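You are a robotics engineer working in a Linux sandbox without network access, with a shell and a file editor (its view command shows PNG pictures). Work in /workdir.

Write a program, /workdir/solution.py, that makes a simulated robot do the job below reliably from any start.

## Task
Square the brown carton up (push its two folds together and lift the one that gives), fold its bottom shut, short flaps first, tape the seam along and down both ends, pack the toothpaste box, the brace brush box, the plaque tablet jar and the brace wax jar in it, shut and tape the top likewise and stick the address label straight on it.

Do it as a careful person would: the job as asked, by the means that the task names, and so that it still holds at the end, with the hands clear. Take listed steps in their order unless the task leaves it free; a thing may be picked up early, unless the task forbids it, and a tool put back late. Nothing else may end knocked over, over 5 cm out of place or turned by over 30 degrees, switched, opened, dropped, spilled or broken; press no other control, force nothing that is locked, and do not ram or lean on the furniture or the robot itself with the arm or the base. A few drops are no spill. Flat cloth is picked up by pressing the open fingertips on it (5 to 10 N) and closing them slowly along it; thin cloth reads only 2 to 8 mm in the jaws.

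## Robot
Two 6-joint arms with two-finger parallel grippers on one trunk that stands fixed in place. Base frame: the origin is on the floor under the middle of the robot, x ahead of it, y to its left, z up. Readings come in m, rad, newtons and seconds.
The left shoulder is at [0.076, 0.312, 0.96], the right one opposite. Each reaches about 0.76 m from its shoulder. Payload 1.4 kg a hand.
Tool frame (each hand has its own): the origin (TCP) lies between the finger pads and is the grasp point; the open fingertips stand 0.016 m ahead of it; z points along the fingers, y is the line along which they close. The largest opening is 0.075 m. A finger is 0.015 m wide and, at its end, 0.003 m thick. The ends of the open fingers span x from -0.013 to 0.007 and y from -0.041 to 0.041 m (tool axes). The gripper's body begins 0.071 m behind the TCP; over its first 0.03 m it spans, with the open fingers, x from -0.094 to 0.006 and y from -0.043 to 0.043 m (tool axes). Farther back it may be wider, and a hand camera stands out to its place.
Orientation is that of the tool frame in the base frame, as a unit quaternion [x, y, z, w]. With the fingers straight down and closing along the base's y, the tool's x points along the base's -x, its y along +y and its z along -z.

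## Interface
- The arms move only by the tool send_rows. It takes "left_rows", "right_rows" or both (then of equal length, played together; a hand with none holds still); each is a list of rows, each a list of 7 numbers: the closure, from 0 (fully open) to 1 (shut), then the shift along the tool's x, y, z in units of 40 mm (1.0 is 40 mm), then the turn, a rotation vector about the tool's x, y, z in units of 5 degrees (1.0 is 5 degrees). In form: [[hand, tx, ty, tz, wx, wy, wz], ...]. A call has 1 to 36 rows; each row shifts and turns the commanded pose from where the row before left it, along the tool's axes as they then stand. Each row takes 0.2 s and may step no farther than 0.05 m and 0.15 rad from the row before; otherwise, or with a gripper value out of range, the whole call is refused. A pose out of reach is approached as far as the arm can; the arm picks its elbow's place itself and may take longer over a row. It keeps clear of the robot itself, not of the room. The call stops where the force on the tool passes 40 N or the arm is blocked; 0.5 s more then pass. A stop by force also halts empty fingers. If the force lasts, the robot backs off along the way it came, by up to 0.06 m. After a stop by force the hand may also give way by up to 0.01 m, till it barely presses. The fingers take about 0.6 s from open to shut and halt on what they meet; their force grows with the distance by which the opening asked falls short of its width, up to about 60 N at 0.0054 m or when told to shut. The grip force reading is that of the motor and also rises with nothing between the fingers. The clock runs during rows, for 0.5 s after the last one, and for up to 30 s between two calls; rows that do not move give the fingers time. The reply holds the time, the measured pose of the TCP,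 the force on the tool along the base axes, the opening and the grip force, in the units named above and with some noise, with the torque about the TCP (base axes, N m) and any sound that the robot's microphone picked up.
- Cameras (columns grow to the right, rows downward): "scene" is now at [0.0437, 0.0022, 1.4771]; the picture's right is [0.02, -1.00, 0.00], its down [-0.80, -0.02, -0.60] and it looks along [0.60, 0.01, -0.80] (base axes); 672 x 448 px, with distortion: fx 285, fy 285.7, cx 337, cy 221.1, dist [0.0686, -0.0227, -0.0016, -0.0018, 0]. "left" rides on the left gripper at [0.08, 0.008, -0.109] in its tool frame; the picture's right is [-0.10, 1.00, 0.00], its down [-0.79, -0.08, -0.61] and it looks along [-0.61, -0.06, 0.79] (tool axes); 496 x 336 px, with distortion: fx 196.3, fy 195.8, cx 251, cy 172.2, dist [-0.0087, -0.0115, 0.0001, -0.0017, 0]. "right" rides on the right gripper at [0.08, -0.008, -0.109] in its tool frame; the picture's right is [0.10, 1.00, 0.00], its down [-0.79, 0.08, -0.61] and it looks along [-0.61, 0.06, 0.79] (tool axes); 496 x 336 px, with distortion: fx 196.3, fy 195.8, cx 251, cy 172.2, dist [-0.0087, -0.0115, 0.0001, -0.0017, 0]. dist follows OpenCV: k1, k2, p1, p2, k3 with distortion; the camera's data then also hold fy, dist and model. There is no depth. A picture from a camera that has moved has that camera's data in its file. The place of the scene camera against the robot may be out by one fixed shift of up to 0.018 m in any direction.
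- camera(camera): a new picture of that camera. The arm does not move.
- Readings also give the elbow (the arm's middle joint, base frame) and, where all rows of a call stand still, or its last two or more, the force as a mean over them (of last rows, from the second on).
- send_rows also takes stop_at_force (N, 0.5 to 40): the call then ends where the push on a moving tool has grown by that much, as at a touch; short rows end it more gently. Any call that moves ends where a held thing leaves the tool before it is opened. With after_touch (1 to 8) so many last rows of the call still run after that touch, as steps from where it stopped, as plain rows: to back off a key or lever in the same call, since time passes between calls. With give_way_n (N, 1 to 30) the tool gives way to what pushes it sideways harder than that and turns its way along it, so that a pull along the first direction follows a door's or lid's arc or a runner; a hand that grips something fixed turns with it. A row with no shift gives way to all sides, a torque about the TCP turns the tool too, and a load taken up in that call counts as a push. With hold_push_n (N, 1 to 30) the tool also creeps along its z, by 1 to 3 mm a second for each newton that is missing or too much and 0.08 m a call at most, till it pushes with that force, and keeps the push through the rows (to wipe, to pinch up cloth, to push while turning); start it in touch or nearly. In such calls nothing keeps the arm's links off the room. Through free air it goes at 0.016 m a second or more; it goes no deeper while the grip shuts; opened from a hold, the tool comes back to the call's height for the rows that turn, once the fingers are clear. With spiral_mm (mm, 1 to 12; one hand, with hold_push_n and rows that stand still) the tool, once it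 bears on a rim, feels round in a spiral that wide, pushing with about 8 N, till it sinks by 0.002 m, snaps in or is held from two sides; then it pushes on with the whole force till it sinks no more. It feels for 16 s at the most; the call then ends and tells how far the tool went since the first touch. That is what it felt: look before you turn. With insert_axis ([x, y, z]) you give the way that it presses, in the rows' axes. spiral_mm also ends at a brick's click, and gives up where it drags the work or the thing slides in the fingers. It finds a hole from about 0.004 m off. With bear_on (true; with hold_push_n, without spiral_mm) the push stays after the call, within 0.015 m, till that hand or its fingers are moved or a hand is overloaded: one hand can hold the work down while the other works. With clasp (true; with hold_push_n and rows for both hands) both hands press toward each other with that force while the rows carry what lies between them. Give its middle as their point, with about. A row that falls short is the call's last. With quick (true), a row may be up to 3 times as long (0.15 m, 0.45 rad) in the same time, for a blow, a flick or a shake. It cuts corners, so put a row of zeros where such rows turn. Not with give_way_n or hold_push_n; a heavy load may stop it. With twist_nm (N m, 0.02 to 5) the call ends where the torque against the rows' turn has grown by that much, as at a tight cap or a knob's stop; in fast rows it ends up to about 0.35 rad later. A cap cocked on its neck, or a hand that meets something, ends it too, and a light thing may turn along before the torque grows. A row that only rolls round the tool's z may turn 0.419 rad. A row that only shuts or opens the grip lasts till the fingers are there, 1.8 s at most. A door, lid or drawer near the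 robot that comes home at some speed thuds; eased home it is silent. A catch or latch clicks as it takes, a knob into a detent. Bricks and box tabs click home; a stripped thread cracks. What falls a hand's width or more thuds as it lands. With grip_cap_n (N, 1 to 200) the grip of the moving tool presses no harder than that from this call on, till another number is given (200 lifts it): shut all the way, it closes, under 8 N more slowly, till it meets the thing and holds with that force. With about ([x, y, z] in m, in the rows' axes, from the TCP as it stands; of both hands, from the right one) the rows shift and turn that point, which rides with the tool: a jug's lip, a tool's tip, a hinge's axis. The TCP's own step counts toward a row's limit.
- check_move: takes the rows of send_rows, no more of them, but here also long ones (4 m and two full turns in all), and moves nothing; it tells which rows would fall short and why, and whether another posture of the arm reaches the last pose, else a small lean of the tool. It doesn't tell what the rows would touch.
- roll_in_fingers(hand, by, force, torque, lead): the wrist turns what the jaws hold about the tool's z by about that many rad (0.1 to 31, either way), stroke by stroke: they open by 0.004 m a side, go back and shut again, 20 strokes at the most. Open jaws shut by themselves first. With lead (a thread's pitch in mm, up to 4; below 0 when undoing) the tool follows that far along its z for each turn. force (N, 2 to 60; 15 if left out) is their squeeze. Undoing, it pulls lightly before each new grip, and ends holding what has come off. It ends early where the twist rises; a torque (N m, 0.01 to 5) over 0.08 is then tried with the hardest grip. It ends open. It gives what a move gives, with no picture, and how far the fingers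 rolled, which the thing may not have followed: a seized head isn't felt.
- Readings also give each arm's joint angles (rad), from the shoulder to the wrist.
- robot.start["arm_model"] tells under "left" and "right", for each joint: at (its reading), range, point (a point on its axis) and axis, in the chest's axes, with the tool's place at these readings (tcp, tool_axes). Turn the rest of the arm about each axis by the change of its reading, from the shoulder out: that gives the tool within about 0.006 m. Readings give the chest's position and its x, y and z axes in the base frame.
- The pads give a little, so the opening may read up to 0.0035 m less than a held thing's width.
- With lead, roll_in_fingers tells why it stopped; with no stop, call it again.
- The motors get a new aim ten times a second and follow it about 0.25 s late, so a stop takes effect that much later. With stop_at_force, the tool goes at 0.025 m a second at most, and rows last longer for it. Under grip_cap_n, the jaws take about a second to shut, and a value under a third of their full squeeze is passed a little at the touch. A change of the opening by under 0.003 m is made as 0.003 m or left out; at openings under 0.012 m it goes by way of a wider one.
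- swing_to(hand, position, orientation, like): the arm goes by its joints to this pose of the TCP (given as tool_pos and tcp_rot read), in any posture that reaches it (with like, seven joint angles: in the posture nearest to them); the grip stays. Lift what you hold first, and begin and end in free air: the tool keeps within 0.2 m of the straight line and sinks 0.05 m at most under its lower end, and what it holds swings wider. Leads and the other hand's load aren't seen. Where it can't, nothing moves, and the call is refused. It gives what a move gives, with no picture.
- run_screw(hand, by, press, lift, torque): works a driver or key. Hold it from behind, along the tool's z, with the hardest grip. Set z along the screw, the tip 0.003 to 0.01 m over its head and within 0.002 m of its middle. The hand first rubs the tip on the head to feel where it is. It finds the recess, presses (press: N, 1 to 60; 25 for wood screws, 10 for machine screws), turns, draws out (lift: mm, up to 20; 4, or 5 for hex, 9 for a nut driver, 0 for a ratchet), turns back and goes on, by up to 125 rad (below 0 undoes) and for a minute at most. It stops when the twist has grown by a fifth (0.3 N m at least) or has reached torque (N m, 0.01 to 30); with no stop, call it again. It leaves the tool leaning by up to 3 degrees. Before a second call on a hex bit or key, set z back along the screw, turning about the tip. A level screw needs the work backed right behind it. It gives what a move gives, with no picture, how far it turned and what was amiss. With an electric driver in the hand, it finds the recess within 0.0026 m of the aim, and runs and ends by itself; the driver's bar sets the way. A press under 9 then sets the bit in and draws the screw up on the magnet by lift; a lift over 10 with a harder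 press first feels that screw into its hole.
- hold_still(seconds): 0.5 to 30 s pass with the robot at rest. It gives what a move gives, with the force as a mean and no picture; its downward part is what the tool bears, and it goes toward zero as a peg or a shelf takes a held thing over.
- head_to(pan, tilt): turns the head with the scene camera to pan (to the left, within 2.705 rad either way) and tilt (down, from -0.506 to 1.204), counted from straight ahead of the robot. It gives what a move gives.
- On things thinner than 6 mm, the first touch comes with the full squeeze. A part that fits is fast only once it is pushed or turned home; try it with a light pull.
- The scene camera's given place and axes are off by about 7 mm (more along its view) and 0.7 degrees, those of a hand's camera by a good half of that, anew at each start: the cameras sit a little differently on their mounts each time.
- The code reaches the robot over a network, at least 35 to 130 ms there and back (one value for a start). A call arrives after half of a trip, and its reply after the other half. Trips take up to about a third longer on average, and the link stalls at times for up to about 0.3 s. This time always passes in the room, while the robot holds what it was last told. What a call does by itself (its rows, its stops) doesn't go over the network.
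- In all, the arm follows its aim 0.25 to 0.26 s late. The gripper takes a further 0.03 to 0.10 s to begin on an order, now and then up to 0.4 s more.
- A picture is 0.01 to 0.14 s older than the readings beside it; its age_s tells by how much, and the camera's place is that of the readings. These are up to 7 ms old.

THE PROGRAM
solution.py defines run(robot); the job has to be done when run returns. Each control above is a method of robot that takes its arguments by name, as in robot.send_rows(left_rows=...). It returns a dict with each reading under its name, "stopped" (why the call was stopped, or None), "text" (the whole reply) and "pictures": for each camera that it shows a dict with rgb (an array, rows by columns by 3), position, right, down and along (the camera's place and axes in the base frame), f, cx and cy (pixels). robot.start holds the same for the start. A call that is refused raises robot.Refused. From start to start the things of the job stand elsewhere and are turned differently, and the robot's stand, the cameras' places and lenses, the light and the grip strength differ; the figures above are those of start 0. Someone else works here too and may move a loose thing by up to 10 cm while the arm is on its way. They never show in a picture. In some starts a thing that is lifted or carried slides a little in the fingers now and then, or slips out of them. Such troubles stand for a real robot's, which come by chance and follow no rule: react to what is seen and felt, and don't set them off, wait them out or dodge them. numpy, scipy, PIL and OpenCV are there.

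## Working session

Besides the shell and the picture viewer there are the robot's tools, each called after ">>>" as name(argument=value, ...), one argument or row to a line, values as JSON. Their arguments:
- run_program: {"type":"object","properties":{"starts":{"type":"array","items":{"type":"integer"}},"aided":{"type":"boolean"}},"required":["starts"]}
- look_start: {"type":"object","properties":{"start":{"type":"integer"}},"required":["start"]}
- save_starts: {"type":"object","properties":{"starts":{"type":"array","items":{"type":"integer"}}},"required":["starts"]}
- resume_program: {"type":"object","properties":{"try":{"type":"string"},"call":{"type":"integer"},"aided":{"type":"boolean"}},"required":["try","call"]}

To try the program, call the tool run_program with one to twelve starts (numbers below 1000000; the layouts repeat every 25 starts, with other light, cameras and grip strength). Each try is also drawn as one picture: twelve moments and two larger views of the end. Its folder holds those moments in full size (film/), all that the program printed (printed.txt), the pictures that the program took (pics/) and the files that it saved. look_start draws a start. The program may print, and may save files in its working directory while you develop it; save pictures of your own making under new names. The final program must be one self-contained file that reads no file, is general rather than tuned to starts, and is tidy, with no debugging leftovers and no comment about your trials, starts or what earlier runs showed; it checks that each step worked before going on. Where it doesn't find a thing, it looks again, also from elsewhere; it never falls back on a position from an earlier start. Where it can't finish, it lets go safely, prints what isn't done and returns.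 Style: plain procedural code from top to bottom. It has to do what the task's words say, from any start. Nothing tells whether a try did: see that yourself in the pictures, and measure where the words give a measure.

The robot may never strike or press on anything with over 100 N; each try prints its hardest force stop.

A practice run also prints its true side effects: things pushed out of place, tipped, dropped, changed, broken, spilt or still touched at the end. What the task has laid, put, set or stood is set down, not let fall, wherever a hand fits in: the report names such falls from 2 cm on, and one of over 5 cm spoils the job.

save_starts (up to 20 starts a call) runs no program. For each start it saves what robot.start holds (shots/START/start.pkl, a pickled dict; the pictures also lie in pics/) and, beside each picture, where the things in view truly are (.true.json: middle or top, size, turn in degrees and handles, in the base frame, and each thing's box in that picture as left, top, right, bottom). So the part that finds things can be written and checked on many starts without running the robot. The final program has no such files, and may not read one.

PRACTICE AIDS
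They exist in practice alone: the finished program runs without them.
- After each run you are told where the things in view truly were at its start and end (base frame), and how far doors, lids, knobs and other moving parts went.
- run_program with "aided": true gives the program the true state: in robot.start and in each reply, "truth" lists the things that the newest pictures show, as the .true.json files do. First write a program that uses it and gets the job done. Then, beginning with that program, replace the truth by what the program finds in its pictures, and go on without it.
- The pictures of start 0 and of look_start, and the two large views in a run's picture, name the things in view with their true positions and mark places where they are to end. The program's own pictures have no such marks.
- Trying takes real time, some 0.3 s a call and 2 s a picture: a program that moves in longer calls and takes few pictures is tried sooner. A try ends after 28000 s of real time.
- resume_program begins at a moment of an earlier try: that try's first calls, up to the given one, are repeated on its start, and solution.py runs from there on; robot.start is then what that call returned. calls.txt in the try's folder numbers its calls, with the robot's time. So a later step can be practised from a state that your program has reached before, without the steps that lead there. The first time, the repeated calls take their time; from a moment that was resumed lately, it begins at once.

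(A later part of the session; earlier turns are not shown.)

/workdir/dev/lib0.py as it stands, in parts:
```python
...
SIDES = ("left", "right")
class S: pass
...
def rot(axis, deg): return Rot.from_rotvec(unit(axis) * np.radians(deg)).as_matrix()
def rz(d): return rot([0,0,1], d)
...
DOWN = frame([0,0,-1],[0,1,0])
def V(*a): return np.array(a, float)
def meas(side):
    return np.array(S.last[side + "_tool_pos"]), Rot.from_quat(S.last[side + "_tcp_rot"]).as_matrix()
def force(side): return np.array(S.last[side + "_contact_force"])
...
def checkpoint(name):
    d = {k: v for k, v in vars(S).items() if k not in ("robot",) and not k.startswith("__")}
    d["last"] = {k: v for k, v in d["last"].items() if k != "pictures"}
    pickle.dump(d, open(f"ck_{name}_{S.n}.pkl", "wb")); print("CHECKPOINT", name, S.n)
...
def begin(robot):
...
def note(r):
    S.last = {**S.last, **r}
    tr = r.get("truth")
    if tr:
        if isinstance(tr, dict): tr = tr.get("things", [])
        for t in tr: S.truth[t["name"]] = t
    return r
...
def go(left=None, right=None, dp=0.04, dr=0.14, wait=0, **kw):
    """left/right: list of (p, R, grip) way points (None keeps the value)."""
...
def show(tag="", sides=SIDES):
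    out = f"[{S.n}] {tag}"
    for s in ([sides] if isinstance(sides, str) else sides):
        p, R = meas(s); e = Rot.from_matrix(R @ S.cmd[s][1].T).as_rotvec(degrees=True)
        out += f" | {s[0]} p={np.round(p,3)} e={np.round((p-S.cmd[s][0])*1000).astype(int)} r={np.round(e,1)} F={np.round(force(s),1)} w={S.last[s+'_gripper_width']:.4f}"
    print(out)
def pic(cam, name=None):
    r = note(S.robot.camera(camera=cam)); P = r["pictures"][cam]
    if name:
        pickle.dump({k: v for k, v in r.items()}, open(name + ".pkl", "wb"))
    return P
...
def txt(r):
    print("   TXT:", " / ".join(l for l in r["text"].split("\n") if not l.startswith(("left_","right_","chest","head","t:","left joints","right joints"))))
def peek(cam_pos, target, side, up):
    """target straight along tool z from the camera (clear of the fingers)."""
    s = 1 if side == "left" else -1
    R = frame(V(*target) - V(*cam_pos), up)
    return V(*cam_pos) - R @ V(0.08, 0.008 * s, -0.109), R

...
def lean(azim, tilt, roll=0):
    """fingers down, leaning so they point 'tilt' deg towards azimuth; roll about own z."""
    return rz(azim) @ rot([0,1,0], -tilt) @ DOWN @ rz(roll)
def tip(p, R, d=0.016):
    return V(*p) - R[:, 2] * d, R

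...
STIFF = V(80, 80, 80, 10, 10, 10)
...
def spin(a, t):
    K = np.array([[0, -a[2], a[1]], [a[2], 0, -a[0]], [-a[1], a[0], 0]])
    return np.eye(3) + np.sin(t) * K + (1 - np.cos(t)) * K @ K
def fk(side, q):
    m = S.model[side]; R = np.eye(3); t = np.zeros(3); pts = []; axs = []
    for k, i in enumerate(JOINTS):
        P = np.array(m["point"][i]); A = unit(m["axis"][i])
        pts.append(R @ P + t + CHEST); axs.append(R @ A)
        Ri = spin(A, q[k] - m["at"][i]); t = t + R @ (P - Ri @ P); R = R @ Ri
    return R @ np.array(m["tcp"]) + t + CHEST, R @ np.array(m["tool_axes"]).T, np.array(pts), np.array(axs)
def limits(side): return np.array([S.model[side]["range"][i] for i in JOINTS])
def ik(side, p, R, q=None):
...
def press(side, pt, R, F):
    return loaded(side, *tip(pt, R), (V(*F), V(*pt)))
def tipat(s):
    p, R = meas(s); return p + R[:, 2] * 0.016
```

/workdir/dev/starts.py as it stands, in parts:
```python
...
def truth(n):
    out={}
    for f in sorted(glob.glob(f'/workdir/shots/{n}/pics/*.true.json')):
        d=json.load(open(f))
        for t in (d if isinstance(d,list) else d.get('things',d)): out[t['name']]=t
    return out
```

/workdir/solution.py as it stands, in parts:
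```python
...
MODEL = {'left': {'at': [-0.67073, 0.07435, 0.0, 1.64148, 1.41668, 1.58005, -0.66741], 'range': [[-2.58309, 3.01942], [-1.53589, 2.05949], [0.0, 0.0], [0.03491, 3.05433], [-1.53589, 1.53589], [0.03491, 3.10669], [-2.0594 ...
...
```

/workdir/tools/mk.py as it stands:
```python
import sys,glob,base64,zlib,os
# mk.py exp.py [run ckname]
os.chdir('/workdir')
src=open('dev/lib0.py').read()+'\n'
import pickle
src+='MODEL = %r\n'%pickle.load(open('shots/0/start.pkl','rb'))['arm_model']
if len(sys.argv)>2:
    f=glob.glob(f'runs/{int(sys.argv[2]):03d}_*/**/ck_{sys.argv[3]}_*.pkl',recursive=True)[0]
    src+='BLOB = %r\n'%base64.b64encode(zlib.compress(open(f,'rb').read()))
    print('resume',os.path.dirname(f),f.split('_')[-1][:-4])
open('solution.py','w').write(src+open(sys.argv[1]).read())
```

>>> resume_program(
  try="runs/013_start1",
  call=22,
  aided=true,
)

```text
start 1: the program ran to its end; ended at 58 s after 23 calls; force stops 0; side effects: pk gun was pushed out of place; picture: runs/025_start1/film.png
truly, at the start (base frame, m): brown carton middle [0.454, 0.01, 0.742], turned -90.0 degrees; toothpaste box middle [0.559, 0.249, 0.759], turned -91.0 degrees; brown carton inside top [0.409, 0.01, 0.813], turned -90.0 degrees; brace brush box middle [0.476, 0.251, 0.755], turned -91.0 degrees; plaque tablet jar middle [0.382, 0.292, 0.764], turned -91.0 degrees; brace wax jar middle [0.381, 0.214, 0.76], turned -91.0 degrees; address label middle [0.452, -0.475, 0.815], turned -99.0 degrees; folded teal t-shirt middle [0.444, 0.482, 0.792], turned -90.0 degrees; folded teal t-shirt middle [0.445, 0.483, 0.771], turned -89.0 degrees; label feeder middle [0.483, -0.479, 0.777], turned -99.0 degrees; folded teal t-shirt middle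 [0.449, 0.476, 0.75], turned -91.0 degrees; red tape gun middle [0.463, -0.299, 0.769], turned 2.0 degrees; brown carton back bottom flap middle [0.368, -0.13, 0.751], turned to 0.0 degrees (shut 90.0, open 0.0); white goods tray middle [0.461, 0.251, 0.745], turned -91.0 degrees; brown carton back wall middle [0.454, -0.13, 0.751], turned to 178.0 degrees (shut 90.0, open 0.0)
truly, at the end (base frame, m): brown carton middle [0.397, 0.056, 0.742], turned -86.0 degrees; toothpaste box middle [0.559, 0.25, 0.759], turned -91.0 degrees; brown carton inside top [0.353, 0.053, 0.813], turned -86.0 degrees; brace brush box middle [0.476, 0.251, 0.755], turned -91.0 degrees; plaque tablet jar middle [0.382, 0.292, 0.764], turned -91.0 degrees; brace wax jar middle [0.381, 0.214, 0.76], turned -91.0 degrees; address label middle [0.452, -0.475, 0.815], turned -99.0 degrees; brown carton back wall middle [0.403, -0.023, 0.861], turned to 124.5 degrees (shut 90.0, open 0.0); brown carton right wall middle [0.407, -0.085, 0.8], turned to 55.5 degrees (shut 90.0, open 0.0); brown carton back top flap middle [0.489, -0.017, 0.861], turned to -0.0 degrees (shut 90.0, open 0.0); brown carton back bottom flap middle [0.317, -0.029, 0.861], turned to 0.0 degrees (shut 90.0, open 0.0); white goods tray middle [0.461, 0.251, 0.745], turned -91.0 degrees; brown carton left wall middle [0.393, 0.118, 0.803], turned to 55.5 degrees (shut 90.0, open 0.0); brown carton right top flap middle [0.489, -0.079, 0.8], turned to -0.0 degrees (shut 90.0, open 0.0); brown carton right bottom flap middle [0.325, -0.091, 0.8], turned to -0.0 degrees (shut 90.0, open 0.0); brown carton left top flap middle [0.475, 0.123, 0.802], turned to 1.5 degrees (shut 90.0, open 0.0)
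truly, parts that move: brown carton back bottom flap turns from 90 (shut) to 0 (open) degrees: 0 at the start, 0 to 0 on the way, 0 at the end; brown carton back wall turns from 90 (shut) to 0 (open) degrees: 178 at the start, 66 to 178 on the way, 124.5 at the end; brown carton right wall turns from 90 (shut) to 0 (open) degrees: 2 at the start, 2 to 114 on the way, 55.5 at the end; brown carton left wall turns from 90 (shut) to 0 (open) degrees: 2 at the start, 2 to 114 on the way, 55.5 at the end; brown carton left bottom flap turns from 90 (shut) to 0 (open) degrees: 0 at the start, 0 to 0 on the way, -0 at the end; brown carton right bottom flap turns from 90 (shut) to 0 (open) degrees: -0 at the start, -0 to -0 on the way, -0 at the end; brown carton left top flap turns from 90 (shut) to 0 (open) degrees: 0 at the start, 0 to 2.5 on the way, 1.5 at the end; brown carton back top flap turns from 90 (shut) to 0 (open) degrees: 0 at the start, 0 to 0 on the way, -0 at the end
[29] 10 L[ -7 111   3] R[   2 -220   21] [-1. 12. 20.][  1. -17.   1.] LW=8 RW=8 |  [0.398, 0.054, 0.742] yaw -85.0 tilt 0
[31] 22 L[ -7 113   2] R[   2 -221   45] [-1.  8. 19.][ 2. -9.  0.] LW=10 RW=10 |  [0.398, 0.055, 0.748] yaw -85.0 tilt 4
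[33] 45 L[ -7 113   3] R[   3 -211   89] [ 0.  5. 16.][  1. -11.   2.] LW=10 RW=10 |  [0.398, 0.056, 0.761] yaw -85.0 tilt 11
[35] 70 L[ -7 113   3] R[  -1 -146  126] [-1.  6. 14.][ 0. -4.  4.] LW=65 RW=65 |  [0.398, 0.052, 0.742] yaw -86.0 tilt 0
[37] 82 L[ -7 113   3] R[  -2 -117  134] [-1.  5. 13.][-2. -4.  9.] LW=79 RW=79 |  [0.398, 0.052, 0.743] yaw -86.0 tilt 1
[39] off L[ -1 219 117] R[  -2 -115  135] [-1. -1. -1.][-0. -4.  8.] LW=78 RW=78 |  [0.398, 0.052, 0.742] yaw -85.0 tilt 0
CHECKPOINT c 39
[41] 114 L[ -1 219 117] R[ -2 -29 129] [ 0. -1. -1.][-0. -0.  4.] LTF=2 LW=114 RW=114 |  [0.398, 0.052, 0.742] yaw -85.0 tilt 0
[43] 90 L[ -1 219 117] R[ -1 -83 140] [0. 1. 1.][ 1. -0.  3.] LTF=2 LW=92 RW=92 |  [0.398, 0.052, 0.742] yaw -85.0 tilt 0
[45] free L[ -1 219 117] R[  -1 -130  185] [-0.  0.  0.][-1.  1. -0.] LTF=2 LW=56 RW=56 |  [0.397, 0.056, 0.742] yaw -86.0 tilt 0
CHECKPOINT d 45
```

```bash
cd /workdir
cat > dev/e1.py <<'E'
def run(robot):
    begin(robot); S.log=[]; S.model=MODEL
    c = V(0.398,0.052,0.74); G = rz(5)
    W = lambda *v: c + G @ V(*v)
    loc=lambda s: G.T@(tipat(s)-c)
    mm=lambda s: np.round(loc(s)*1000).astype(int)
    def th(): pic("scene"); return round(180-S.truth["brown carton back wall"]["now"],1)
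    go(left=tip(W(-0.05,0.3,0.25),G@lean(-90,10,-90)))
    def arc(t,H,N,off=0):
        a=np.radians(t); RR=G@lean(90,30,90)
        return press("right",W(0,-0.1-0.14*np.cos(a)+off,0.003+0.14*np.sin(a)),RR,G@V(0,H,-N))
    def free(t):
        go(right=tip(W(0,-0.14,0.19),G@lean(90,35,90)),dp=0.02); return th()
    def rewall(t0):
        # push on the top of the back wall near C
        a=np.radians(t0); RR=G@lean(90,30,90)
        go(right=tip(W(0,-0.1-0.14*np.cos(a)+0.02,0.03+0.14*np.sin(a)),RR),dp=0.02)
    go(right=[arc(95,1.5,6,0.012),arc(105,1,5,0.012),arc(114,0,4,0.012)],dp=0.012); print("at",th(),mm("right"),force("right"))
    note(S.robot.hold_still(seconds=25)); print("held",th(),mm("right"),force("right"))
    for t in (105,95,85,75,65):
        go(right=arc(t,0,1.5,0.012),dp=0.012,wait=3); print(t,th(),mm("right"),force("right"))
    go(right=[arc(t,1.5,6,0.012) for t in (80,90,100)]+[arc(t,0,3,0.012) for t in (110,120,130,140)],dp=0.012); print("at",th(),mm("right"),force("right"))
    for t in (125,110,100,90,80,70):
        go(right=arc(t,0,1.5,0.012),dp=0.012,wait=3); print(t,th(),mm("right"),force("right"))
    print("free",free(0)); note(S.robot.hold_still(seconds=20)); print("later",th())
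E
python3 tools/mk.py dev/e1.py 25 c
```

```text
resume runs/025_start1 39
```

>>> resume_program(
  try="runs/025_start1",
  call=39,
  aided=true,
)

```text
start 1: the program ran to its end; ended at 131 s after 33 calls; force stops 0; side effects: pk gun was pushed out of place; picture: runs/026_start1/film.png
truly, at the start (base frame, m): brown carton middle [0.454, 0.01, 0.742], turned -90.0 degrees; toothpaste box middle [0.559, 0.249, 0.759], turned -91.0 degrees; brown carton inside top [0.409, 0.01, 0.813], turned -90.0 degrees; brace brush box middle [0.476, 0.251, 0.755], turned -91.0 degrees; plaque tablet jar middle [0.382, 0.292, 0.764], turned -91.0 degrees; brace wax jar middle [0.381, 0.214, 0.76], turned -91.0 degrees; address label middle [0.452, -0.475, 0.815], turned -99.0 degrees; folded teal t-shirt middle [0.444, 0.482, 0.792], turned -90.0 degrees; folded teal t-shirt middle [0.445, 0.483, 0.771], turned -89.0 degrees; label feeder middle [0.483, -0.479, 0.777], turned -99.0 degrees; folded teal t-shirt middle [0.449, 0.476, 0.75], turned -91.0 degrees; red tape gun middle [0.463, -0.299, 0.769], turned 2.0 degrees; brown carton back bottom flap middle [0.368, -0.13, 0.751], turned to 0.0 degrees (shut 90.0, open 0.0); white goods tray middle [0.461, 0.251, 0.745], turned -91.0 degrees; brown carton back wall middle [0.454, -0.13, 0.751], turned to 178.0 degrees (shut 90.0, open 0.0)
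truly, at the end (base frame, m): brown carton middle [0.398, 0.065, 0.742], turned -87.0 degrees; toothpaste box middle [0.562, 0.263, 0.759], turned -91.0 degrees; brown carton inside top [0.354, 0.062, 0.813], turned -87.0 degrees; brace brush box middle [0.479, 0.264, 0.755], turned -91.0 degrees; plaque tablet jar middle [0.384, 0.305, 0.764], turned -91.0 degrees; brace wax jar middle [0.383, 0.227, 0.76], turned -91.0 degrees; address label middle [0.452, -0.475, 0.815], turned -99.0 degrees; brown carton right wall middle [0.404, -0.043, 0.813], turned to 85.3 degrees (shut 90.0, open 0.0); brown carton right top flap middle [0.486, -0.038, 0.813], turned to -0.0 degrees (shut 90.0, open 0.0); brown carton right bottom flap middle [0.322, -0.047, 0.813], turned to -0.0 degrees (shut 90.0, open 0.0); brown carton back wall middle [0.399, 0.054, 0.885], turned to 94.7 degrees (shut 90.0, open 0.0); brown carton back top flap middle [0.485, 0.058, 0.885], turned to -0.7 degrees (shut 90.0, open 0.0); brown carton back bottom flap middle [0.313, 0.049, 0.885], turned to 0.0 degrees (shut 90.0, open 0.0); brown carton left bottom flap middle [0.311, 0.157, 0.814], turned to -0.0 degrees (shut 90.0, open 0.0); brown carton front bottom flap middle [0.312, 0.06, 0.742], turned to 0.2 degrees (shut 90.0, open 0.0); brown carton left wall middle [0.393, 0.161, 0.814], turned to 85.3 degrees (shut 90.0, open 0.0)
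truly, parts that move: brown carton back bottom flap turns from 90 (shut) to 0 (open) degrees: 0 at the start, 0 to 0 on the way, 0 at the end; brown carton back wall turns from 90 (shut) to 0 (open) degrees: 178 at the start, 45 to 178 on the way, 94.7 at the end; brown carton right wall turns from 90 (shut) to 0 (open) degrees: 2 at the start, 2 to 135 on the way, 85.3 at the end; brown carton left wall turns from 90 (shut) to 0 (open) degrees: 2 at the start, 2 to 135 on the way, 85.3 at the end; brown carton left bottom flap turns from 90 (shut) to 0 (open) degrees: 0 at the start, 0 to 0 on the way, -0 at the end; brown carton right bottom flap turns from 90 (shut) to 0 (open) degrees: -0 at the start, -0 to -0 on the way, -0 at the end; brown carton left top flap turns from 90 (shut) to 0 (open) degrees: 0 at the start, 0 to 3.1 on the way, 1.4 at the end; brown carton back top flap turns from 90 (shut) to 0 (open) degrees: 0 at the start, -0.7 to 0 on the way, -0.7 at the end
at 118.3 [ -3 -34 126] [1.7 1.3 3.2]
held 118.7 [ -3 -33 125] [-0.1  0.1  3.6]
105 111.6 [ -2 -51 133] [-0.1  0.2  0.9]
95 102.0 [ -1 -74 138] [0.7 0.3 1.9]
85 92.3 [ -1 -98 140] [ 0.1 -0.1  1.7]
75 83.0 [  -1 -121  138] [ 0.4 -1.3  2.4]
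65 73.4 [  -2 -144  132] [ 1.3 -1.1  2. ]
at 135.0 [ -1  12 103] [-1.  -5.1  6.7]
125 128.6 [ -5  -8 109] [-0.2  0.1  1. ]
110 112.6 [ -4 -43 124] [-0.2  0.2 -0.5]
100 102.5 [ -3 -66 130] [ 0.   1.2 -0.5]
90 92.1 [ -3 -90 132] [ 0.4  0.6 -1.2]
80 85.3 [  -3 -115  131] [ 1.  -0.3 -0.4]
70 85.3 [  -3 -138  125] [ 0.9  0.2 -0.3]
free 85.3
later 85.3
```

```bash
cd /workdir
cat > dev/off.py <<'E'
import sys,pickle
sys.path.insert(0,'/workdir/dev')
from lib0 import *
S.model=pickle.load(open('/workdir/shots/0/start.pkl','rb'))['arm_model']
np.set_printoptions(precision=3,suppress=True,linewidth=200)
def feas(side,p,R,q0=None):
    """returns (ok, q, min margin deg, reason)"""
    best=None
    seeds=[q0] if q0 is not None else []
    az=np.arctan2(p[1]-(0.3 if side=='left' else -0.3),p[0]-0.06)
    seeds+=[V(az,0.4,1.6,0.8,1.57,0),V(az,0.2,1.2,0,1.57,1.5),V(az,0.2,1.2,0,1.57,-1.5)]
    for q in seeds:
        q,e=ik(side,p,R,q)
        L=limits(side); m=np.minimum(q-L[:,0],L[:,1]-q)
        sc=-e*1000 if e>1e-3 else np.degrees(m.min())
        if best is None or sc>best[0]: best=(sc,q,e,int(np.argmin(m)))
        if e<1e-3: break
    sc,q,e,j=best
    if e>1e-3: return False,q,sc,f"J{j+1}"
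    _,_,pts,_=fk(side,q); cam=p+R@V(0.088,0,-0.118); j4=pts[3]
    if (cam[0]<0.18 and cam[2]<0.88) or (j4[0]<0.21 and j4[2]<0.92) or (j4[0]<0.17 and j4[2]<0.96): return False,q,-1,"body"
    return True,q,sc,f"J{j+1}"
def gunframe(psi,beta):
    t=rz(psi)@V(1,0,0); z=V(0,0,1); b=np.radians(beta)
    X=-z*np.cos(b)-t*np.sin(b); Y=-t*np.cos(b)+z*np.sin(b)
    return np.column_stack([X,Y,np.cross(X,Y)])
def gunhand(roller,Gf,lam,flip,gx):
    return roller+Gf@V(gx-0.141,0.032,0), Gf@rot([0,1,0],-lam)@DOWN@rz(flip)
E
cat > tmp/f1.py <<'E'
import sys; sys.path.insert(0,'/workdir/dev')
from off import *
print(np.degrees(limits('right')).T)
for (cx,cy) in ((0.36,0.0),(0.44,-0.08),(0.5,0.05)):
  for top in (0.848,):
    for flip in (0,180):
      for lam in (20,40,60):
        out=""
        for psi in (60,90,120,150,180,200,220,240):
            t=rz(psi)@V(1,0,0); c=V(cx,cy,top)
            path=[(-0.116,-0.045,-5),(-0.116,0,0),(-0.1,0.0125,5),(0,0.0125,25),(0.1,0.0125,45),(0.116,0,50),(0.116,-0.045,50),(0.116,-0.045,30)]
            q=None;mm=99;why=""
            for s,h,b in path:
                ok,q,m,r=feas('right',*gunhand(c+t*s+V(0,0,h),gunframe(psi,b),lam,flip,-0.05),q)
                if m<mm: mm=m;why=r
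            out+=f" {psi}:{mm:4.0f}{why:4s}"
        print((cx,cy),flip,lam,out)
E
time python3 tmp/f1.py
```

```text
[[-148.  -88.    2.  -88.    2. -118.]
 [ 173.  118.  175.   88.  178.  118.]]
(0.36, 0.0) 0 20  60:-151J4   90:-139J6   120:-216J6   150:-156J6   180: -76J3   200: -31J3   220: -95J4   240:-258J4  
(0.36, 0.0) 0 40  60:-193J4   90:-125J6   120:-201J6   150:-190J6   180: -75J6   200: -38J4   220: -89J3   240:-125J4  
(0.36, 0.0) 0 60  60:-226J4   90:-160J4   120:-206J6   150:-178J6   180:-147J6   200: -56J3   220: -84J4   240:-112J4  
(0.36, 0.0) 180 20  60:-111J5   90: -55J5   120:  19J5   150:  37J5   180:   3J3   200: -31J5   220:-276J4   240:-323J4  
(0.36, 0.0) 180 40  60:-175J5   90:-135J4   120: -32J4   150:  29J5   180: -10J4   200: -50J4   220:-139J6   240:-240J4  
(0.36, 0.0) 180 60  60:-233J4   90:-184J4   120:-104J4   150:  11J4   180: -40J4   200: -68J4   220: -90J4   240:-244J6  
(0.44, -0.08) 0 20  60:-133J4   90:-202J6   120:-191J6   150:-116J6   180: -54J3   200: -76J4   220:-194J4   240:-396J4  
(0.44, -0.08) 0 40  60:-159J4   90:-173J6   120:-196J6   150:-133J6   180: -31J4   200: -76J4   220:-124J4   240:-337J4  
(0.44, -0.08) 0 60  60:-202J4   90:-174J6   120:-197J6   150:-208J6   180: -51J4   200: -86J4   220:-114J4   240:-137J4  
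(0.44, -0.08) 180 20  60: -91J5   90: -21J5   120:  28J5   150:  23J3   180: -28J3   200:-219J6   220:-284J4   240:-411J4  
(0.44, -0.08) 180 40  60:-151J5   90: -95J4   120:  25J5   150:  32J4   180: -50J4   200: -85J4   220:-268J4   240:-328J4  
(0.44, -0.08) 180 60  60:-218J4   90:-150J4   120: -47J4   150: -23J3   180: -70J4   200: -92J4   220:-176J6   240:-235J4  
(0.5, 0.05) 0 20  60:-165J3   90:-201J6   120:-217J6   150:-163J6   180: -99J6   200:-119J3   220:-155J6   240:-295J4  
(0.5, 0.05) 0 40  60:-203J5   90:-207J6   120:-210J6   150:-139J6   180: -93J6   200:-147J3   220:-191J3   240:-199J4  
(0.5, 0.05) 0 60  60:-269J5   90:-218J5   120:-198J6   150:-182J6   180:-122J3   200:-165J3   220:-193J4   240:-209J3  
(0.5, 0.05) 180 20  60:-203J5   90:-112J5   120:  31J5   150:  45J5   180: -70J3   200:-106J3   220:-235J4   240:-295J4  
(0.5, 0.05) 180 40  60:-241J5   90:-164J5   120: -66J3   150: -33J3   180:-105J3   200:-161J4   220:-191J4   240:-242J4  
(0.5, 0.05) 180 60  60:-288J5   90:-231J4   120:-137J4   150: -89J3   180:-156J3   200:-188J4   220:-193J3   240:-187J3  
real	0m44.:00s
user	0m45.007s
sys	0m0.100s
```

```bash
cd /workdir && python3 dev/kin.py; python3 - <<'E'
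import pickle,numpy as np
for n in (0,1,6):
    m=pickle.load(open(f'/workdir/shots/{n}/start.pkl','rb'))['arm_model']['right']
    print(n,{k:np.round(v,3).tolist() for k,v in m.items() if k in('at','point','tcp')})
E
```

```text
[0.5653 0.3    1.24  ]
[[-0.0001  0.0001  1.    ]
 [-0.      1.     -0.0001]
 [-1.      0.     -0.0001]]
[[0.06   0.3    0.9191]
 [0.08   0.3    0.96  ]
 [0.08   0.3    1.224 ]
 [0.3251 0.3    1.284 ]
 [0.399  0.3    1.3234]
 [0.4344 0.3    1.2839]]
[[ 0.      0.     -1.    ]
 [ 0.0001  1.      0.    ]
 [ 0.0001  1.      0.    ]
 [ 0.0001  1.      0.    ]
 [ 0.0001 -0.      1.    ]
 [-1.      0.0001  0.0001]]
[ 0.5653 -0.3     1.24  ]
[[-0.     -0.0001  1.    ]
 [ 0.      1.      0.0001]
 [-1.      0.     -0.    ]]
[[ 0.06   -0.3     0.9191]
 [ 0.08   -0.3     0.96  ]
 [ 0.08   -0.3     1.224 ]
 [ 0.325  -0.3     1.284 ]
 [ 0.399  -0.3     1.3235]
 [ 0.4343 -0.3     1.284 ]]
[[ 0.      0.      1.    ]
 [-0.      1.      0.    ]
 [-0.      1.     -0.    ]
 [-0.      1.      0.    ]
 [ 0.0001  0.     -1.    ]
 [ 1.      0.0001 -0.    ]]
0 {'at': [0.73, 0.22, 0.0, 1.472, 1.448, 1.572, 0.729], 'point': [[0.06, -0.3, -0.041], [0.075, -0.287, 0.0], [0.075, -0.287, 0.0], [0.118, -0.248, 0.258], [0.304, -0.081, 0.288], [0.334, -0.055, 0.214], [0.304, -0.081, 0.178]], 'tcp': [0.261, -0.081, 0.047]}
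1 {'at': [-0.47, 0.088, 0.0, 1.634, 1.416, 1.585, -0.471], 'point': [[0.06, -0.3, -0.041], [0.078, -0.309, 0.0], [0.078, -0.309, 0.0], [0.098, -0.32, 0.263], [0.322, -0.433, 0.286], [0.358, -0.451, 0.212], [0.323, -0.434, 0.176]], 'tcp': [0.278, -0.436, 0.045]}
6 {'at': [-0.384, 0.099, 0.0, 1.626, 1.416, 1.581, -0.383], 'point': [[0.06, -0.3, -0.041], [0.078, -0.308, 0.0], [0.078, -0.308, 0.0], [0.103, -0.317, 0.263], [0.336, -0.412, 0.284], [0.372, -0.426, 0.21], [0.336, -0.412, 0.175]], 'tcp': [0.291, -0.413, 0.044]}
```

```bash
cd /workdir && cat > dev/aik.py <<'E'
import numpy as np
LIM = np.radians([[-148, 173], [-88, 118], [2, 175], [-88, 88], [2, 178], [-118, 118]])
def arm(side, p, R):
    """analytic IK -> (q, points [J2,J3,J4,wrist], shortfall)"""
    s = 1 if side == "right" else -1
    w = p - 0.1663 * R[:, 2] - 0.044 * R[:, 0]
    foot = np.array([0.06, -0.3 * s, 0.96])
    az = np.arctan2(w[1] - foot[1], w[0] - foot[0])
    e = np.array([np.cos(az), np.sin(az), 0]); n = np.array([-e[1], e[0], 0]); up = np.array([0, 0, 1.0])
    z = R[:, 2]; pitch = np.arctan2(-z[2], z @ e)
    if pitch < -2: pitch += 2 * np.pi
    u = e * np.cos(pitch) - up * np.sin(pitch); down = np.cross(n, u)
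    j2 = foot + 0.02 * e; j4 = w - 0.074 * u
    a, b = (j4 - j2) @ e, j4[2] - j2[2]; d = np.hypot(a, b); l1, l2 = 0.264, 0.2523
    short = max(0, d - (l1 + l2))
    bend = np.arccos(np.clip((d * d - l1 * l1 - l2 * l2) / (2 * l1 * l2), -1, 1))
    q2 = np.arctan2(a, b) - np.arctan2(l2 * np.sin(bend), l1 + l2 * np.cos(bend))
    q3 = bend + 0.2402
    q4 = pitch - (q2 + q3 - np.pi / 2)
    q5 = np.pi / 2 - s * np.arcsin(np.clip(z @ n, -1, 1))
    q6 = s * np.arctan2(R[:, 0] @ np.cross(z, down), R[:, 0] @ down)
    j3 = j2 + l1 * (e * np.sin(q2) + up * np.cos(q2))
    return np.array([s * az, q2, q3, q4, q5, q6]), np.array([j2, j3, j4, w]), short
def margin(side, p, R):
    """smallest room to a limit in degrees (elbow stretch counted too), and its name"""
    q, pts, short = arm(side, p, R)
    m = np.degrees(np.minimum(q - LIM[:, 0], LIM[:, 1] - q)); m[2] = min(m[2], np.degrees(q[2] - 0.2402) - 10 - short * 1000)
    cam = p + R @ np.array([0.088, 0, -0.118]); j4 = pts[2]
    body = min(max(cam[0] - 0.18, cam[2] - 0.88), max(j4[0] - 0.21, j4[2] - 0.92), max(j4[0] - 0.17, j4[2] - 0.96)) * 500
    j = int(np.argmin(m))
    return (body, "body") if body < m[j] else (m[j], f"J{j+1}")
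E
cat > tmp/f1.py <<'E'
import sys; sys.path.insert(0,'/workdir/dev')
from off import *
from aik import arm,margin
rng=np.random.default_rng(0)
for side in SIDES:
  err=0
  for i in range(200):
    L=limits(side); q=rng.uniform([-1,-0.3,0.5,-1.4,0.2,-2],[1,1.2,2.2,1.4,2.9,2])
    p,R,pts,_=fk(side,q); q2,P,sh=arm(side,p,R); e=np.abs(q-q2).max()
    if e>0.02: print(side,q,q2)
    else: err=max(err,e)
  print(err)
for (cx,cy) in ((0.34,0.0),(0.42,-0.08),(0.42,0.08),(0.5,0.0)):
    for flip in (0,180):
      for lam in (-20,0,20,40):
        out=""
        for psi in (90,110,130,150,170,190,210):
            t=rz(psi)@V(1,0,0); c=V(cx,cy,0.848)
            path=[(-0.116,-0.045,-5),(-0.116,0,0),(-0.1,0.0125,5),(0,0.0125,25),(0.1,0.0125,45),(0.116,0,50),(0.116,-0.045,50),(0.116,-0.045,30)]
            mm,why=min(margin('right',*gunhand(c+t*s+V(0,0,h),gunframe(psi,b),lam,flip,-0.05)) for s,h,b in path)
            out+=f" {psi}:{mm:4.0f}{why:4s}"
        print((cx,cy),flip,lam,out)
E
time python3 tmp/f1.py | tail -50
```

```text
left [ 0.274  0.105  0.57  -1.354  2.396  1.651] [0.273 0.104 0.571 4.93  2.396 1.652]
left [ 0.9   -0.254  0.612 -1.322  1.998 -1.119] [-2.241 -0.201  0.638  0.527  1.144  2.022]
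left [ 0.199 -0.258  1.078 -1.399  1.503  0.432] [ 0.198 -0.258  1.078  4.884  1.503  0.433]
left [-0.901  0.1    0.613 -1.284  1.692 -1.265] [-0.901  0.1    0.612  5.     1.692 -1.265]
0.0014166538895159508
0.0031507613902250764
(0.34, 0.0) 0 -20  90: -73J4   110: -60J6   130: -61J6   150: -50J6   170: -60J6   190: -84J4   210: -88J4  
(0.34, 0.0) 0 0  90: -62J6   110: -62J6   130: -62J6   150: -62J6   170: -62J6   190: -62J6   210:-103J3  
(0.34, 0.0) 0 20  90: -74J3   110: -60J6   130: -57J6   150: -45J6   170: -30J6   190: -14J3   210: -70J3  
(0.34, 0.0) 0 40  90:-145J3   110: -56J6   130: -61J6   150: -59J6   170: -38J6   190: -11J6   210: -77J3  
(0.34, 0.0) 180 -20  90: -58J4   110: -36J4   130: -25J4   150: -24J4   170: -51J4   190:-104J4   210: -85J4  
(0.34, 0.0) 180 0  90:   6J3   110:   7body 130:   7body 150:   7body 170:  -1J4   190: -16J3   210:-115J3  
(0.34, 0.0) 180 20  90:-145J3   110:  -6J3   130:  22body 150:  22body 170:  15J3   190:  -3J3   210: -89J3  
(0.34, 0.0) 180 40  90:-213J3   110:-121J3   130:   7J3   150:  27J5   170:  32J4   190: -38J3   210: -98J3  
(0.42, -0.08) 0 -20  90: -61J6   110: -60J6   130: -53J6   150: -55J6   170: -70J4   190:-121J4   210:-129J4  
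(0.42, -0.08) 0 0  90: -62J6   110: -62J6   130: -62J6   150: -62J6   170: -62J6   190:-101J3   210:-151J3  
(0.42, -0.08) 0 20  90: -56J6   110: -60J6   130: -49J6   150: -33J6   170: -17J6   190: -58J3   210:-138J3  
(0.42, -0.08) 0 40  90: -79J3   110: -56J6   130: -62J6   150: -41J6   170: -16J6   190: -72J3   210:-133J3  
(0.42, -0.08) 180 -20  90: -37J4   110: -25J4   130: -20J4   150: -40J4   170: -83J4   190: -92J4   210:-132J4  
(0.42, -0.08) 180 0  90:  10J3   110:   9body 130:   9body 150:   1J4   170: -12J3   190:-113J3   210:-162J3  
(0.42, -0.08) 180 20  90: -45J3   110:  20J5   130:  22body 150:  22body 170:  -0J3   190: -78J3   210:-152J3  
(0.42, -0.08) 180 40  90:-152J3   110: -37J3   130:  27J5   150:  35J5   170: -32J3   190: -96J3   210:-144J3  
(0.42, 0.08) 0 -20  90: -47J6   110: -62J6   130: -61J6   150: -54J6   170: -57J6   190: -55J6   210:-138J3  
(0.42, 0.08) 0 0  90: -62J6   110: -62J6   130: -62J6   150: -62J6   170: -62J6   190: -62J6   210:-211J3  
(0.42, 0.08) 0 20  90:-140J3   110: -61J6   130: -61J6   150: -50J6   170: -35J6   190: -52J3   210:-165J3  
(0.42, 0.08) 0 40  90:-234J3   110:-117J3   130: -60J6   150: -49J6   170: -30J6   190: -96J3   210:-177J3  
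(0.42, 0.08) 180 -20  90: -46J3   110: -17J4   130: -19body 150: -18body 170: -25J4   190: -54J4   210:-142J3  
(0.42, 0.08) 180 0  90: -87J3   110:   9body 130:   9body 150:   9body 170:   7J4   190: -12J3   210:-222J3  
(0.42, 0.08) 180 20  90:-214J3   110: -77J3   130:  22body 150:  22body 170:  21J3   190: -81J3   210:-183J3  
(0.42, 0.08) 180 40  90:-304J3   110:-194J3   130: -61J3   150:  20J3   170: -59J3   190:-132J3   210:-198J3  
(0.5, 0.0) 0 -20  90: -57J6   110: -61J6   130: -58J6   150: -51J6   170: -55J6   190:-106J3   210:-204J3  
(0.5, 0.0) 0 0  90: -62J6   110: -62J6   130: -62J6   150: -62J6   170: -62J6   190: -62J6   210:-251J3  
(0.5, 0.0) 0 20  90: -62J6   110: -61J6   130: -55J6   150: -42J6   170: -21J6   190:-130J3   210:-229J3  
(0.5, 0.0) 0 40  90:-173J3   110: -62J6   130: -56J6   150: -37J6   170: -69J3   190:-155J3   210:-226J3  
(0.5, 0.0) 180 -20  90: -20J4   110: -10J4   130:  -3J4   150: -16J4   170: -37J4   190:-114J4   210:-211J3  
(0.5, 0.0) 180 0  90: -41J3   110:  27body 130:   9body 150:   9body 170:   3J4   190: -60J3   210:-262J3  
(0.5, 0.0) 180 20  90:-133J3   110: -11J3   130:  39body 150:  34body 170: -53J3   190:-151J3   210:-243J3  
(0.5, 0.0) 180 40  90:-248J3   110:-120J3   130:  27J3   150: -38J3   170:-112J3   190:-182J3   210:-238J3  
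real	0m0.862s
user	0m0.946s
sys	0m0.085s
```

```bash
cd /workdir
python3 - <<'E'
s=open('/workdir/dev/lib0.py').read()
if 'def arm(' not in s:
    s+=open('/workdir/dev/aik.py').read().replace('import numpy as np\n','')
    s+='''
def fk6(side, q):
    s = 1 if side == "right" else -1
    A = spin(V(0,0,1), s*q[0]); n = A[:,1]; Y = V(0,1,0)
    j1 = V(0.06,-0.3*s,0.96); j2 = j1 + A@V(0.02,0,0)
    A2 = A@spin(Y,q[1]); j3 = j2 + A2@V(0,0,0.264)
    A3 = A2@spin(Y,q[2]-np.pi/2); j4 = j3 + A3@V(0.245,0,0.06)
    A4 = A3@spin(Y,q[3]); w = j4 + A4@V(0.074,0,0)
    A5 = A4@spin(V(0,0,-s),q[4]-np.pi/2); A6 = A5@spin(V(s,0,0),q[5])
    R = A6@np.array([[0,0,1],[0,1,0],[-1,0,0.]])
    return w + 0.1663*R[:,2] + 0.044*R[:,0], R, np.array([j1,j2,j3,j4,w,w]), np.array([V(0,0,s),n,n,n,-s*A4[:,2],s*A5[:,0]])
def loaded(side, p, R, *loads):
    q = arm(side, p, R)[0]; a, Q, pts, axs = fk6(side, q)
    tau = sum(np.cross(axs, at - pts) @ F for F, at in loads)
    b, B, _, _ = fk6(side, q + tau / STIFF)
    return p + b - a, Rot.from_matrix(B @ Q.T @ R).as_matrix()
def gunframe(psi,beta):
    t=rz(psi)@V(1,0,0); z=V(0,0,1); b=np.radians(beta)
    X=-z*np.cos(b)-t*np.sin(b); Y=-t*np.cos(b)+z*np.sin(b)
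    return np.column_stack([X,Y,np.cross(X,Y)])
'''
    open('/workdir/dev/lib0.py','w').write(s)
E
cat > tmp/f1.py <<'E'
import sys; sys.path.insert(0,'/workdir/dev')
from off import *
rng=np.random.default_rng(0)
for side in SIDES:
  err=0
  for i in range(100):
    q=rng.uniform([-1,-0.3,0.5,-1.4,0.2,-2],[1,1.2,2.2,1.4,2.9,2])
    a=fk(side,q); b=fk6(side,q); err=max(err,np.abs(a[0]-b[0]).max(),np.abs(a[1]-b[1]).max()*0.1,np.abs(a[3]-b[3]).max()*0.1)
  print(err)
for s in (0,0.06,0.12):
  for b in (-30,0,45):
    print(s,b,margin('right',*gunhand(V(0.52,-0.26,0.7525)+rz(130)@V(s,0,0),gunframe(130,b),20,180,-0.045)))
G=rz(75); print(margin('right',V(0.355,-0.385,0.769),G@rot([0,1,0],-20)@DOWN),margin('right',V(0.355,-0.385,0.769),G@rot([0,1,0],-20)@DOWN@rz(180)))
E
python3 tmp/f1.py; tail -3 runs/026_start1/calls.txt; ls runs/026_start1
```

```text
0.00016192724230812416
0.00014404804892520495
0 -30 (np.float64(22.90388060381532), 'J5')
0 0 (np.float64(40.71849099280344), 'J5')
0 45 (np.float64(18.198407629890763), 'J3')
0.06 -30 (np.float64(25.657147430745283), 'J5')
0.06 0 (np.float64(44.96762866751982), 'J3')
0.06 45 (np.float64(15.044374641030387), 'J3')
0.12 -30 (np.float64(29.37981335522645), 'J5')
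0.12 0 (np.float64(35.17437398182353), 'J3')
0.12 45 (np.float64(15.368374495596289), 'J3')
(np.float64(23.779828458703275), 'J6') (np.float64(47.82337818430765), 'J6')
70 109.8 s camera
71 130.5 s hold_still
72 130.6 s camera
calls.txt
film
film.png
pics
printed.txt
solution.py
```

```bash
cd /workdir && cat >> dev/lib0.py <<'E'
COM = V(0.02,-0.002,-0.004); ROLLER = V(0.141,-0.05,0); WG = 4.0
def gun_cmd(o, Gf, F=None, w=1.0, side="right"):
    """o: roller centre; S.gp/S.gR = tool in gun frame"""
    p = o + Gf @ (S.gp - ROLLER); R = Gf @ S.gR
    loads = [(V(0,0,WG*w), o + Gf @ (COM - ROLLER))] + ([(V(*F), o)] if F is not None else [])
    return loaded(side, p, R, *loads)
def gun_at(side="right"):
    p, R = meas(side); Gf = R @ S.gR.T
    return p + Gf @ (ROLLER - S.gp), Gf
def gun_truth():
    pic("scene"); t = S.truth["red tape gun"]; return t
E
cat > dev/e1.py <<'E'
def run(robot):
    begin(robot); S.log=[]; S.model=MODEL; S.grip["right"]=0.8
    go(right=tip(V(0.36,-0.2,0.98),DOWN))
    g=V(0.479,-0.353,0.769); G=rz(14)
    S.gp=V(-0.075,-0.018,-0.002); S.gR=rot([0,1,0],-20)@DOWN
    h=g+G@S.gp; R=G@S.gR
    go(right=(h+V(0,0,0.08),R,0.3)); go(right=(h,R),dp=0.015); go(right=(None,None,1),wait=3); show("grip","right")
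    o=g+G@ROLLER
    go(right=[gun_cmd(o+V(0,0,0.01),G),gun_cmd(o+V(0,0,0.08),G)],dp=0.015); print(gun_at()[0]-o-V(0,0,0.08))
    G2=rz(75); o2=V(0.35,-0.385,0.769)+G2@(ROLLER-V(-0.045,-0.018,0))
    go(right=[gun_cmd(o2+V(0,0,0.08),G2),gun_cmd(o2+V(0,0,0.015),G2)],dp=0.03); print(gun_at()[0]-o2-V(0,0,0.015))
    go(right=gun_cmd(o2+V(0,0,-0.002),G2,w=0),dp=0.005); go(right=(None,None,0.3),wait=2)
    p,R=S.cmd["right"]; go(right=(p+V(0,0,0.09),R)); t=gun_truth(); print(t)
    g=V(*t["centre"]); G=rz(t["yaw"]); S.gp=V(-0.045,-0.018,-0.002); S.gR=rot([0,1,0],-20)@DOWN@rz(180)
    h=g+G@S.gp; R=G@S.gR
    go(right=[(h+V(0,0,0.1),DOWN),(h+V(0,0,0.08),R)],dr=0.14); pic("right"); go(right=(h,R),dp=0.015); go(right=(None,None,1),wait=3); show("grip","right"); pic("right")
    o=g+G@ROLLER
    go(right=[gun_cmd(o+V(0,0,0.01),G),gun_cmd(o+V(0,0,0.12),G)],dp=0.015); print(gun_at()[0]-o-V(0,0,0.12))
    o=V(0.50,-0.27,0.80); Gf=gunframe(130,10)
    go(right=gun_cmd(o,Gf),dp=0.03,dr=0.1); print(gun_at()[0]-o); print(gun_truth()); show("up","right")
    checkpoint("g")
E
python3 tools/mk.py dev/e1.py
```

```text
(no output)
```

>>> resume_program(
  try="runs/026_start1",
  call=72,
  aided=true,
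)

```text
start 1: the program ran to its end; ended at 167 s after 18 calls; force stops 0; side effects: pk gun is still touched; picture: runs/027_start1/film.png
truly, at the start (base frame, m): brown carton middle [0.454, 0.01, 0.742], turned -90.0 degrees; toothpaste box middle [0.559, 0.249, 0.759], turned -91.0 degrees; brown carton inside top [0.409, 0.01, 0.813], turned -90.0 degrees; brace brush box middle [0.476, 0.251, 0.755], turned -91.0 degrees; plaque tablet jar middle [0.382, 0.292, 0.764], turned -91.0 degrees; brace wax jar middle [0.381, 0.214, 0.76], turned -91.0 degrees; address label middle [0.452, -0.475, 0.815], turned -99.0 degrees; folded teal t-shirt middle [0.444, 0.482, 0.792], turned -90.0 degrees; folded teal t-shirt middle [0.445, 0.483, 0.771], turned -89.0 degrees; label feeder middle [0.483, -0.479, 0.777], turned -99.0 degrees; folded teal t-shirt middle [0.449, 0.476, 0.75], turned -91.0 degrees; red tape gun middle [0.463, -0.299, 0.769], turned 2.0 degrees; brown carton back bottom flap middle [0.368, -0.13, 0.751], turned to 0.0 degrees (shut 90.0, open 0.0); white goods tray middle [0.461, 0.251, 0.745], turned -91.0 degrees; brown carton back wall middle [0.454, -0.13, 0.751], turned to 178.0 degrees (shut 90.0, open 0.0)
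truly, at the end (base frame, m): brown carton middle [0.398, 0.065, 0.742], turned -87.0 degrees; toothpaste box middle [0.562, 0.263, 0.759], turned -91.0 degrees; brace brush box middle [0.479, 0.264, 0.755], turned -91.0 degrees; plaque tablet jar middle [0.384, 0.305, 0.764], turned -91.0 degrees; brace wax jar middle [0.383, 0.227, 0.76], turned -91.0 degrees; address label middle [0.452, -0.475, 0.815], turned -99.0 degrees; red tape gun middle [0.521, -0.286, 0.946], turned -38.0 degrees; brown carton left bottom flap middle [0.311, 0.157, 0.814], turned to -0.0 degrees (shut 90.0, open 0.0); brown carton left wall middle [0.393, 0.161, 0.814], turned to 85.3 degrees (shut 90.0, open 0.0); folded teal t-shirt middle [0.444, 0.482, 0.792], turned -90.0 degrees; brown carton right top flap middle [0.486, -0.038, 0.813], turned to -0.0 degrees (shut 90.0, open 0.0); label feeder middle [0.483, -0.479, 0.777], turned -99.0 degrees; folded teal t-shirt middle [0.445, 0.483, 0.771], turned -89.0 degrees; brown carton right wall middle [0.404, -0.043, 0.813], turned to 85.3 degrees (shut 90.0, open 0.0); brown carton left top flap middle [0.476, 0.164, 0.814], turned to 1.4 degrees (shut 90.0, open 0.0); white goods tray middle [0.464, 0.264, 0.745], turned -91.0 degrees
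truly, parts that move: brown carton back bottom flap turns from 90 (shut) to 0 (open) degrees: 0 at the start, 0 to 0 on the way, 0 at the end; brown carton back wall turns from 90 (shut) to 0 (open) degrees: 178 at the start, 45 to 178 on the way, 94.7 at the end; brown carton right wall turns from 90 (shut) to 0 (open) degrees: 78.5 at the start, 73.4 to 135 on the way, 85.3 at the end; brown carton right bottom flap turns from 90 (shut) to 0 (open) degrees: -0 at the start, -0 to -0 on the way, -0 at the end; brown carton right top flap turns from 90 (shut) to 0 (open) degrees: -0 at the start, -0 to -0 on the way, -0 at the end; brown carton left wall turns from 90 (shut) to 0 (open) degrees: 78.5 at the start, 73.4 to 135 on the way, 85.3 at the end; brown carton back top flap turns from 90 (shut) to 0 (open) degrees: -0 at the start, -0.7 to -0 on the way, -0.7 at the end; brown carton left top flap turns from 90 (shut) to 0 (open) degrees: -0 at the start, -0 to 3.1 on the way, 1.4 at the end
[4] grip | r p=[ 0.422 -0.388  0.779] e=[11  0 12] r=[ 0.3 -2.4  0.3] F=[-1.8  1.   5.6] w=0.0218
[0.003 0.001 0.   ]
[ 0.003 -0.     0.003]
{'name': 'red tape gun', 'centre': [0.35, -0.345, 0.769], 'size': [0.307, 0.125, 0.058], 'yaw': 76.0, 'tilt': 0, 'foot_top_z': [0.74, 0.798], 'handles': [[0.344, -0.44, 0.769]]}
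[14] grip | r p=[ 0.358 -0.393  0.768] e=[2 0 1] r=[ 0.2 -0.3  0.4] F=[-0.2  0.4  0.1] w=0.0218
[0.001 0.001 0.   ]
[ 0. -0.  0.]
{'name': 'red tape gun', 'centre': [0.521, -0.286, 0.946], 'size': [0.307, 0.125, 0.058], 'yaw': -38.0, 'tilt': 92, 'foot_top_z': [0.783, 1.109], 'handles': [[0.497, -0.263, 1.035]]}
[18] up | r p=[ 0.5   -0.269  0.989] e=[-13  -1 -32] r=[ 1.6  6.9 -1.2] F=[-1.6  0.6 -5. ] w=0.0218
CHECKPOINT g 18
```

```bash
cd /workdir
cat > dev/e1.py <<'E'
def run(robot):
    begin(robot); S.log=[]; S.model=MODEL
    t=rz(130)@V(1,0,0); Z=gunframe(130,0)[:,2]; o=V(0.50,-0.27,0.7525)
    def st(tag):
        p,Gf=gun_at(); d=p-o; b=np.degrees(np.arctan2(-Gf[:,0]@t,-Gf[2,0])); F=force("right")
        print(f"{tag} s={d@t*1000:.0f} side={d@Z*1000:.0f} h={d[2]*1000:.0f} b={b:.0f} Ft={F@t:.1f} Fs={F@Z:.1f} Fz={F[2]+4:.1f} w={S.last['right_gripper_width']:.4f}", S.last.get("sound") or "")
    p,R=peek(V(0.36,-0.03,0.99),V(0.47,-0.2,0.70),"left",[-1,0,0]); print(margin("left",p,R))
    go(left=(p,R,0)); pic("left")
    go(right=gun_cmd(o+V(0,0,0.015),gunframe(130,10)),dp=0.01); st("above")
    r=go(right=gun_cmd(o,gunframe(130,10),(0,0,-6)),dp=0.005); st("press"); txt(r)
    for s in (0.02,0.04,0.07,0.1):
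        r=go(right=gun_cmd(o+t*s,gunframe(130,10),(0,0,-6)),dp=0.006); st(f"roll{s}"); txt(r)
    pic("left"); pic("scene"); print([k for k in S.truth if "carton" not in k]); print(S.truth["red tape gun"])
    checkpoint("h")
    for b in (-10,-25,-40):
        r=go(right=gun_cmd(o+t*0.1,gunframe(130,b),(0,0,-3)),dp=0.01); st(f"tilt{b}"); txt(r)
    pic("left")
    for h in (0.02,0.05,0.1):
        r=go(right=gun_cmd(o+t*0.11+V(0,0,h),gunframe(130,-40)),dp=0.01); st(f"up{h}"); txt(r); pic("left")
E
python3 tools/mk.py dev/e1.py 27 g; tail -2 runs/027_start1/calls.txt
```

```text
resume runs/027_start1 18
89 167.1 s send_rows
90 167.3 s camera
```

```bash
cd /workdir && sed -i 's/begin(robot); S.log=\[\]; S.model=MODEL$/begin(robot); S.log=[]; S.model=MODEL; S.n=90/' dev/e1.py && python3 tools/mk.py dev/e1.py 27 g
```

```text
resume runs/027_start1 18
```

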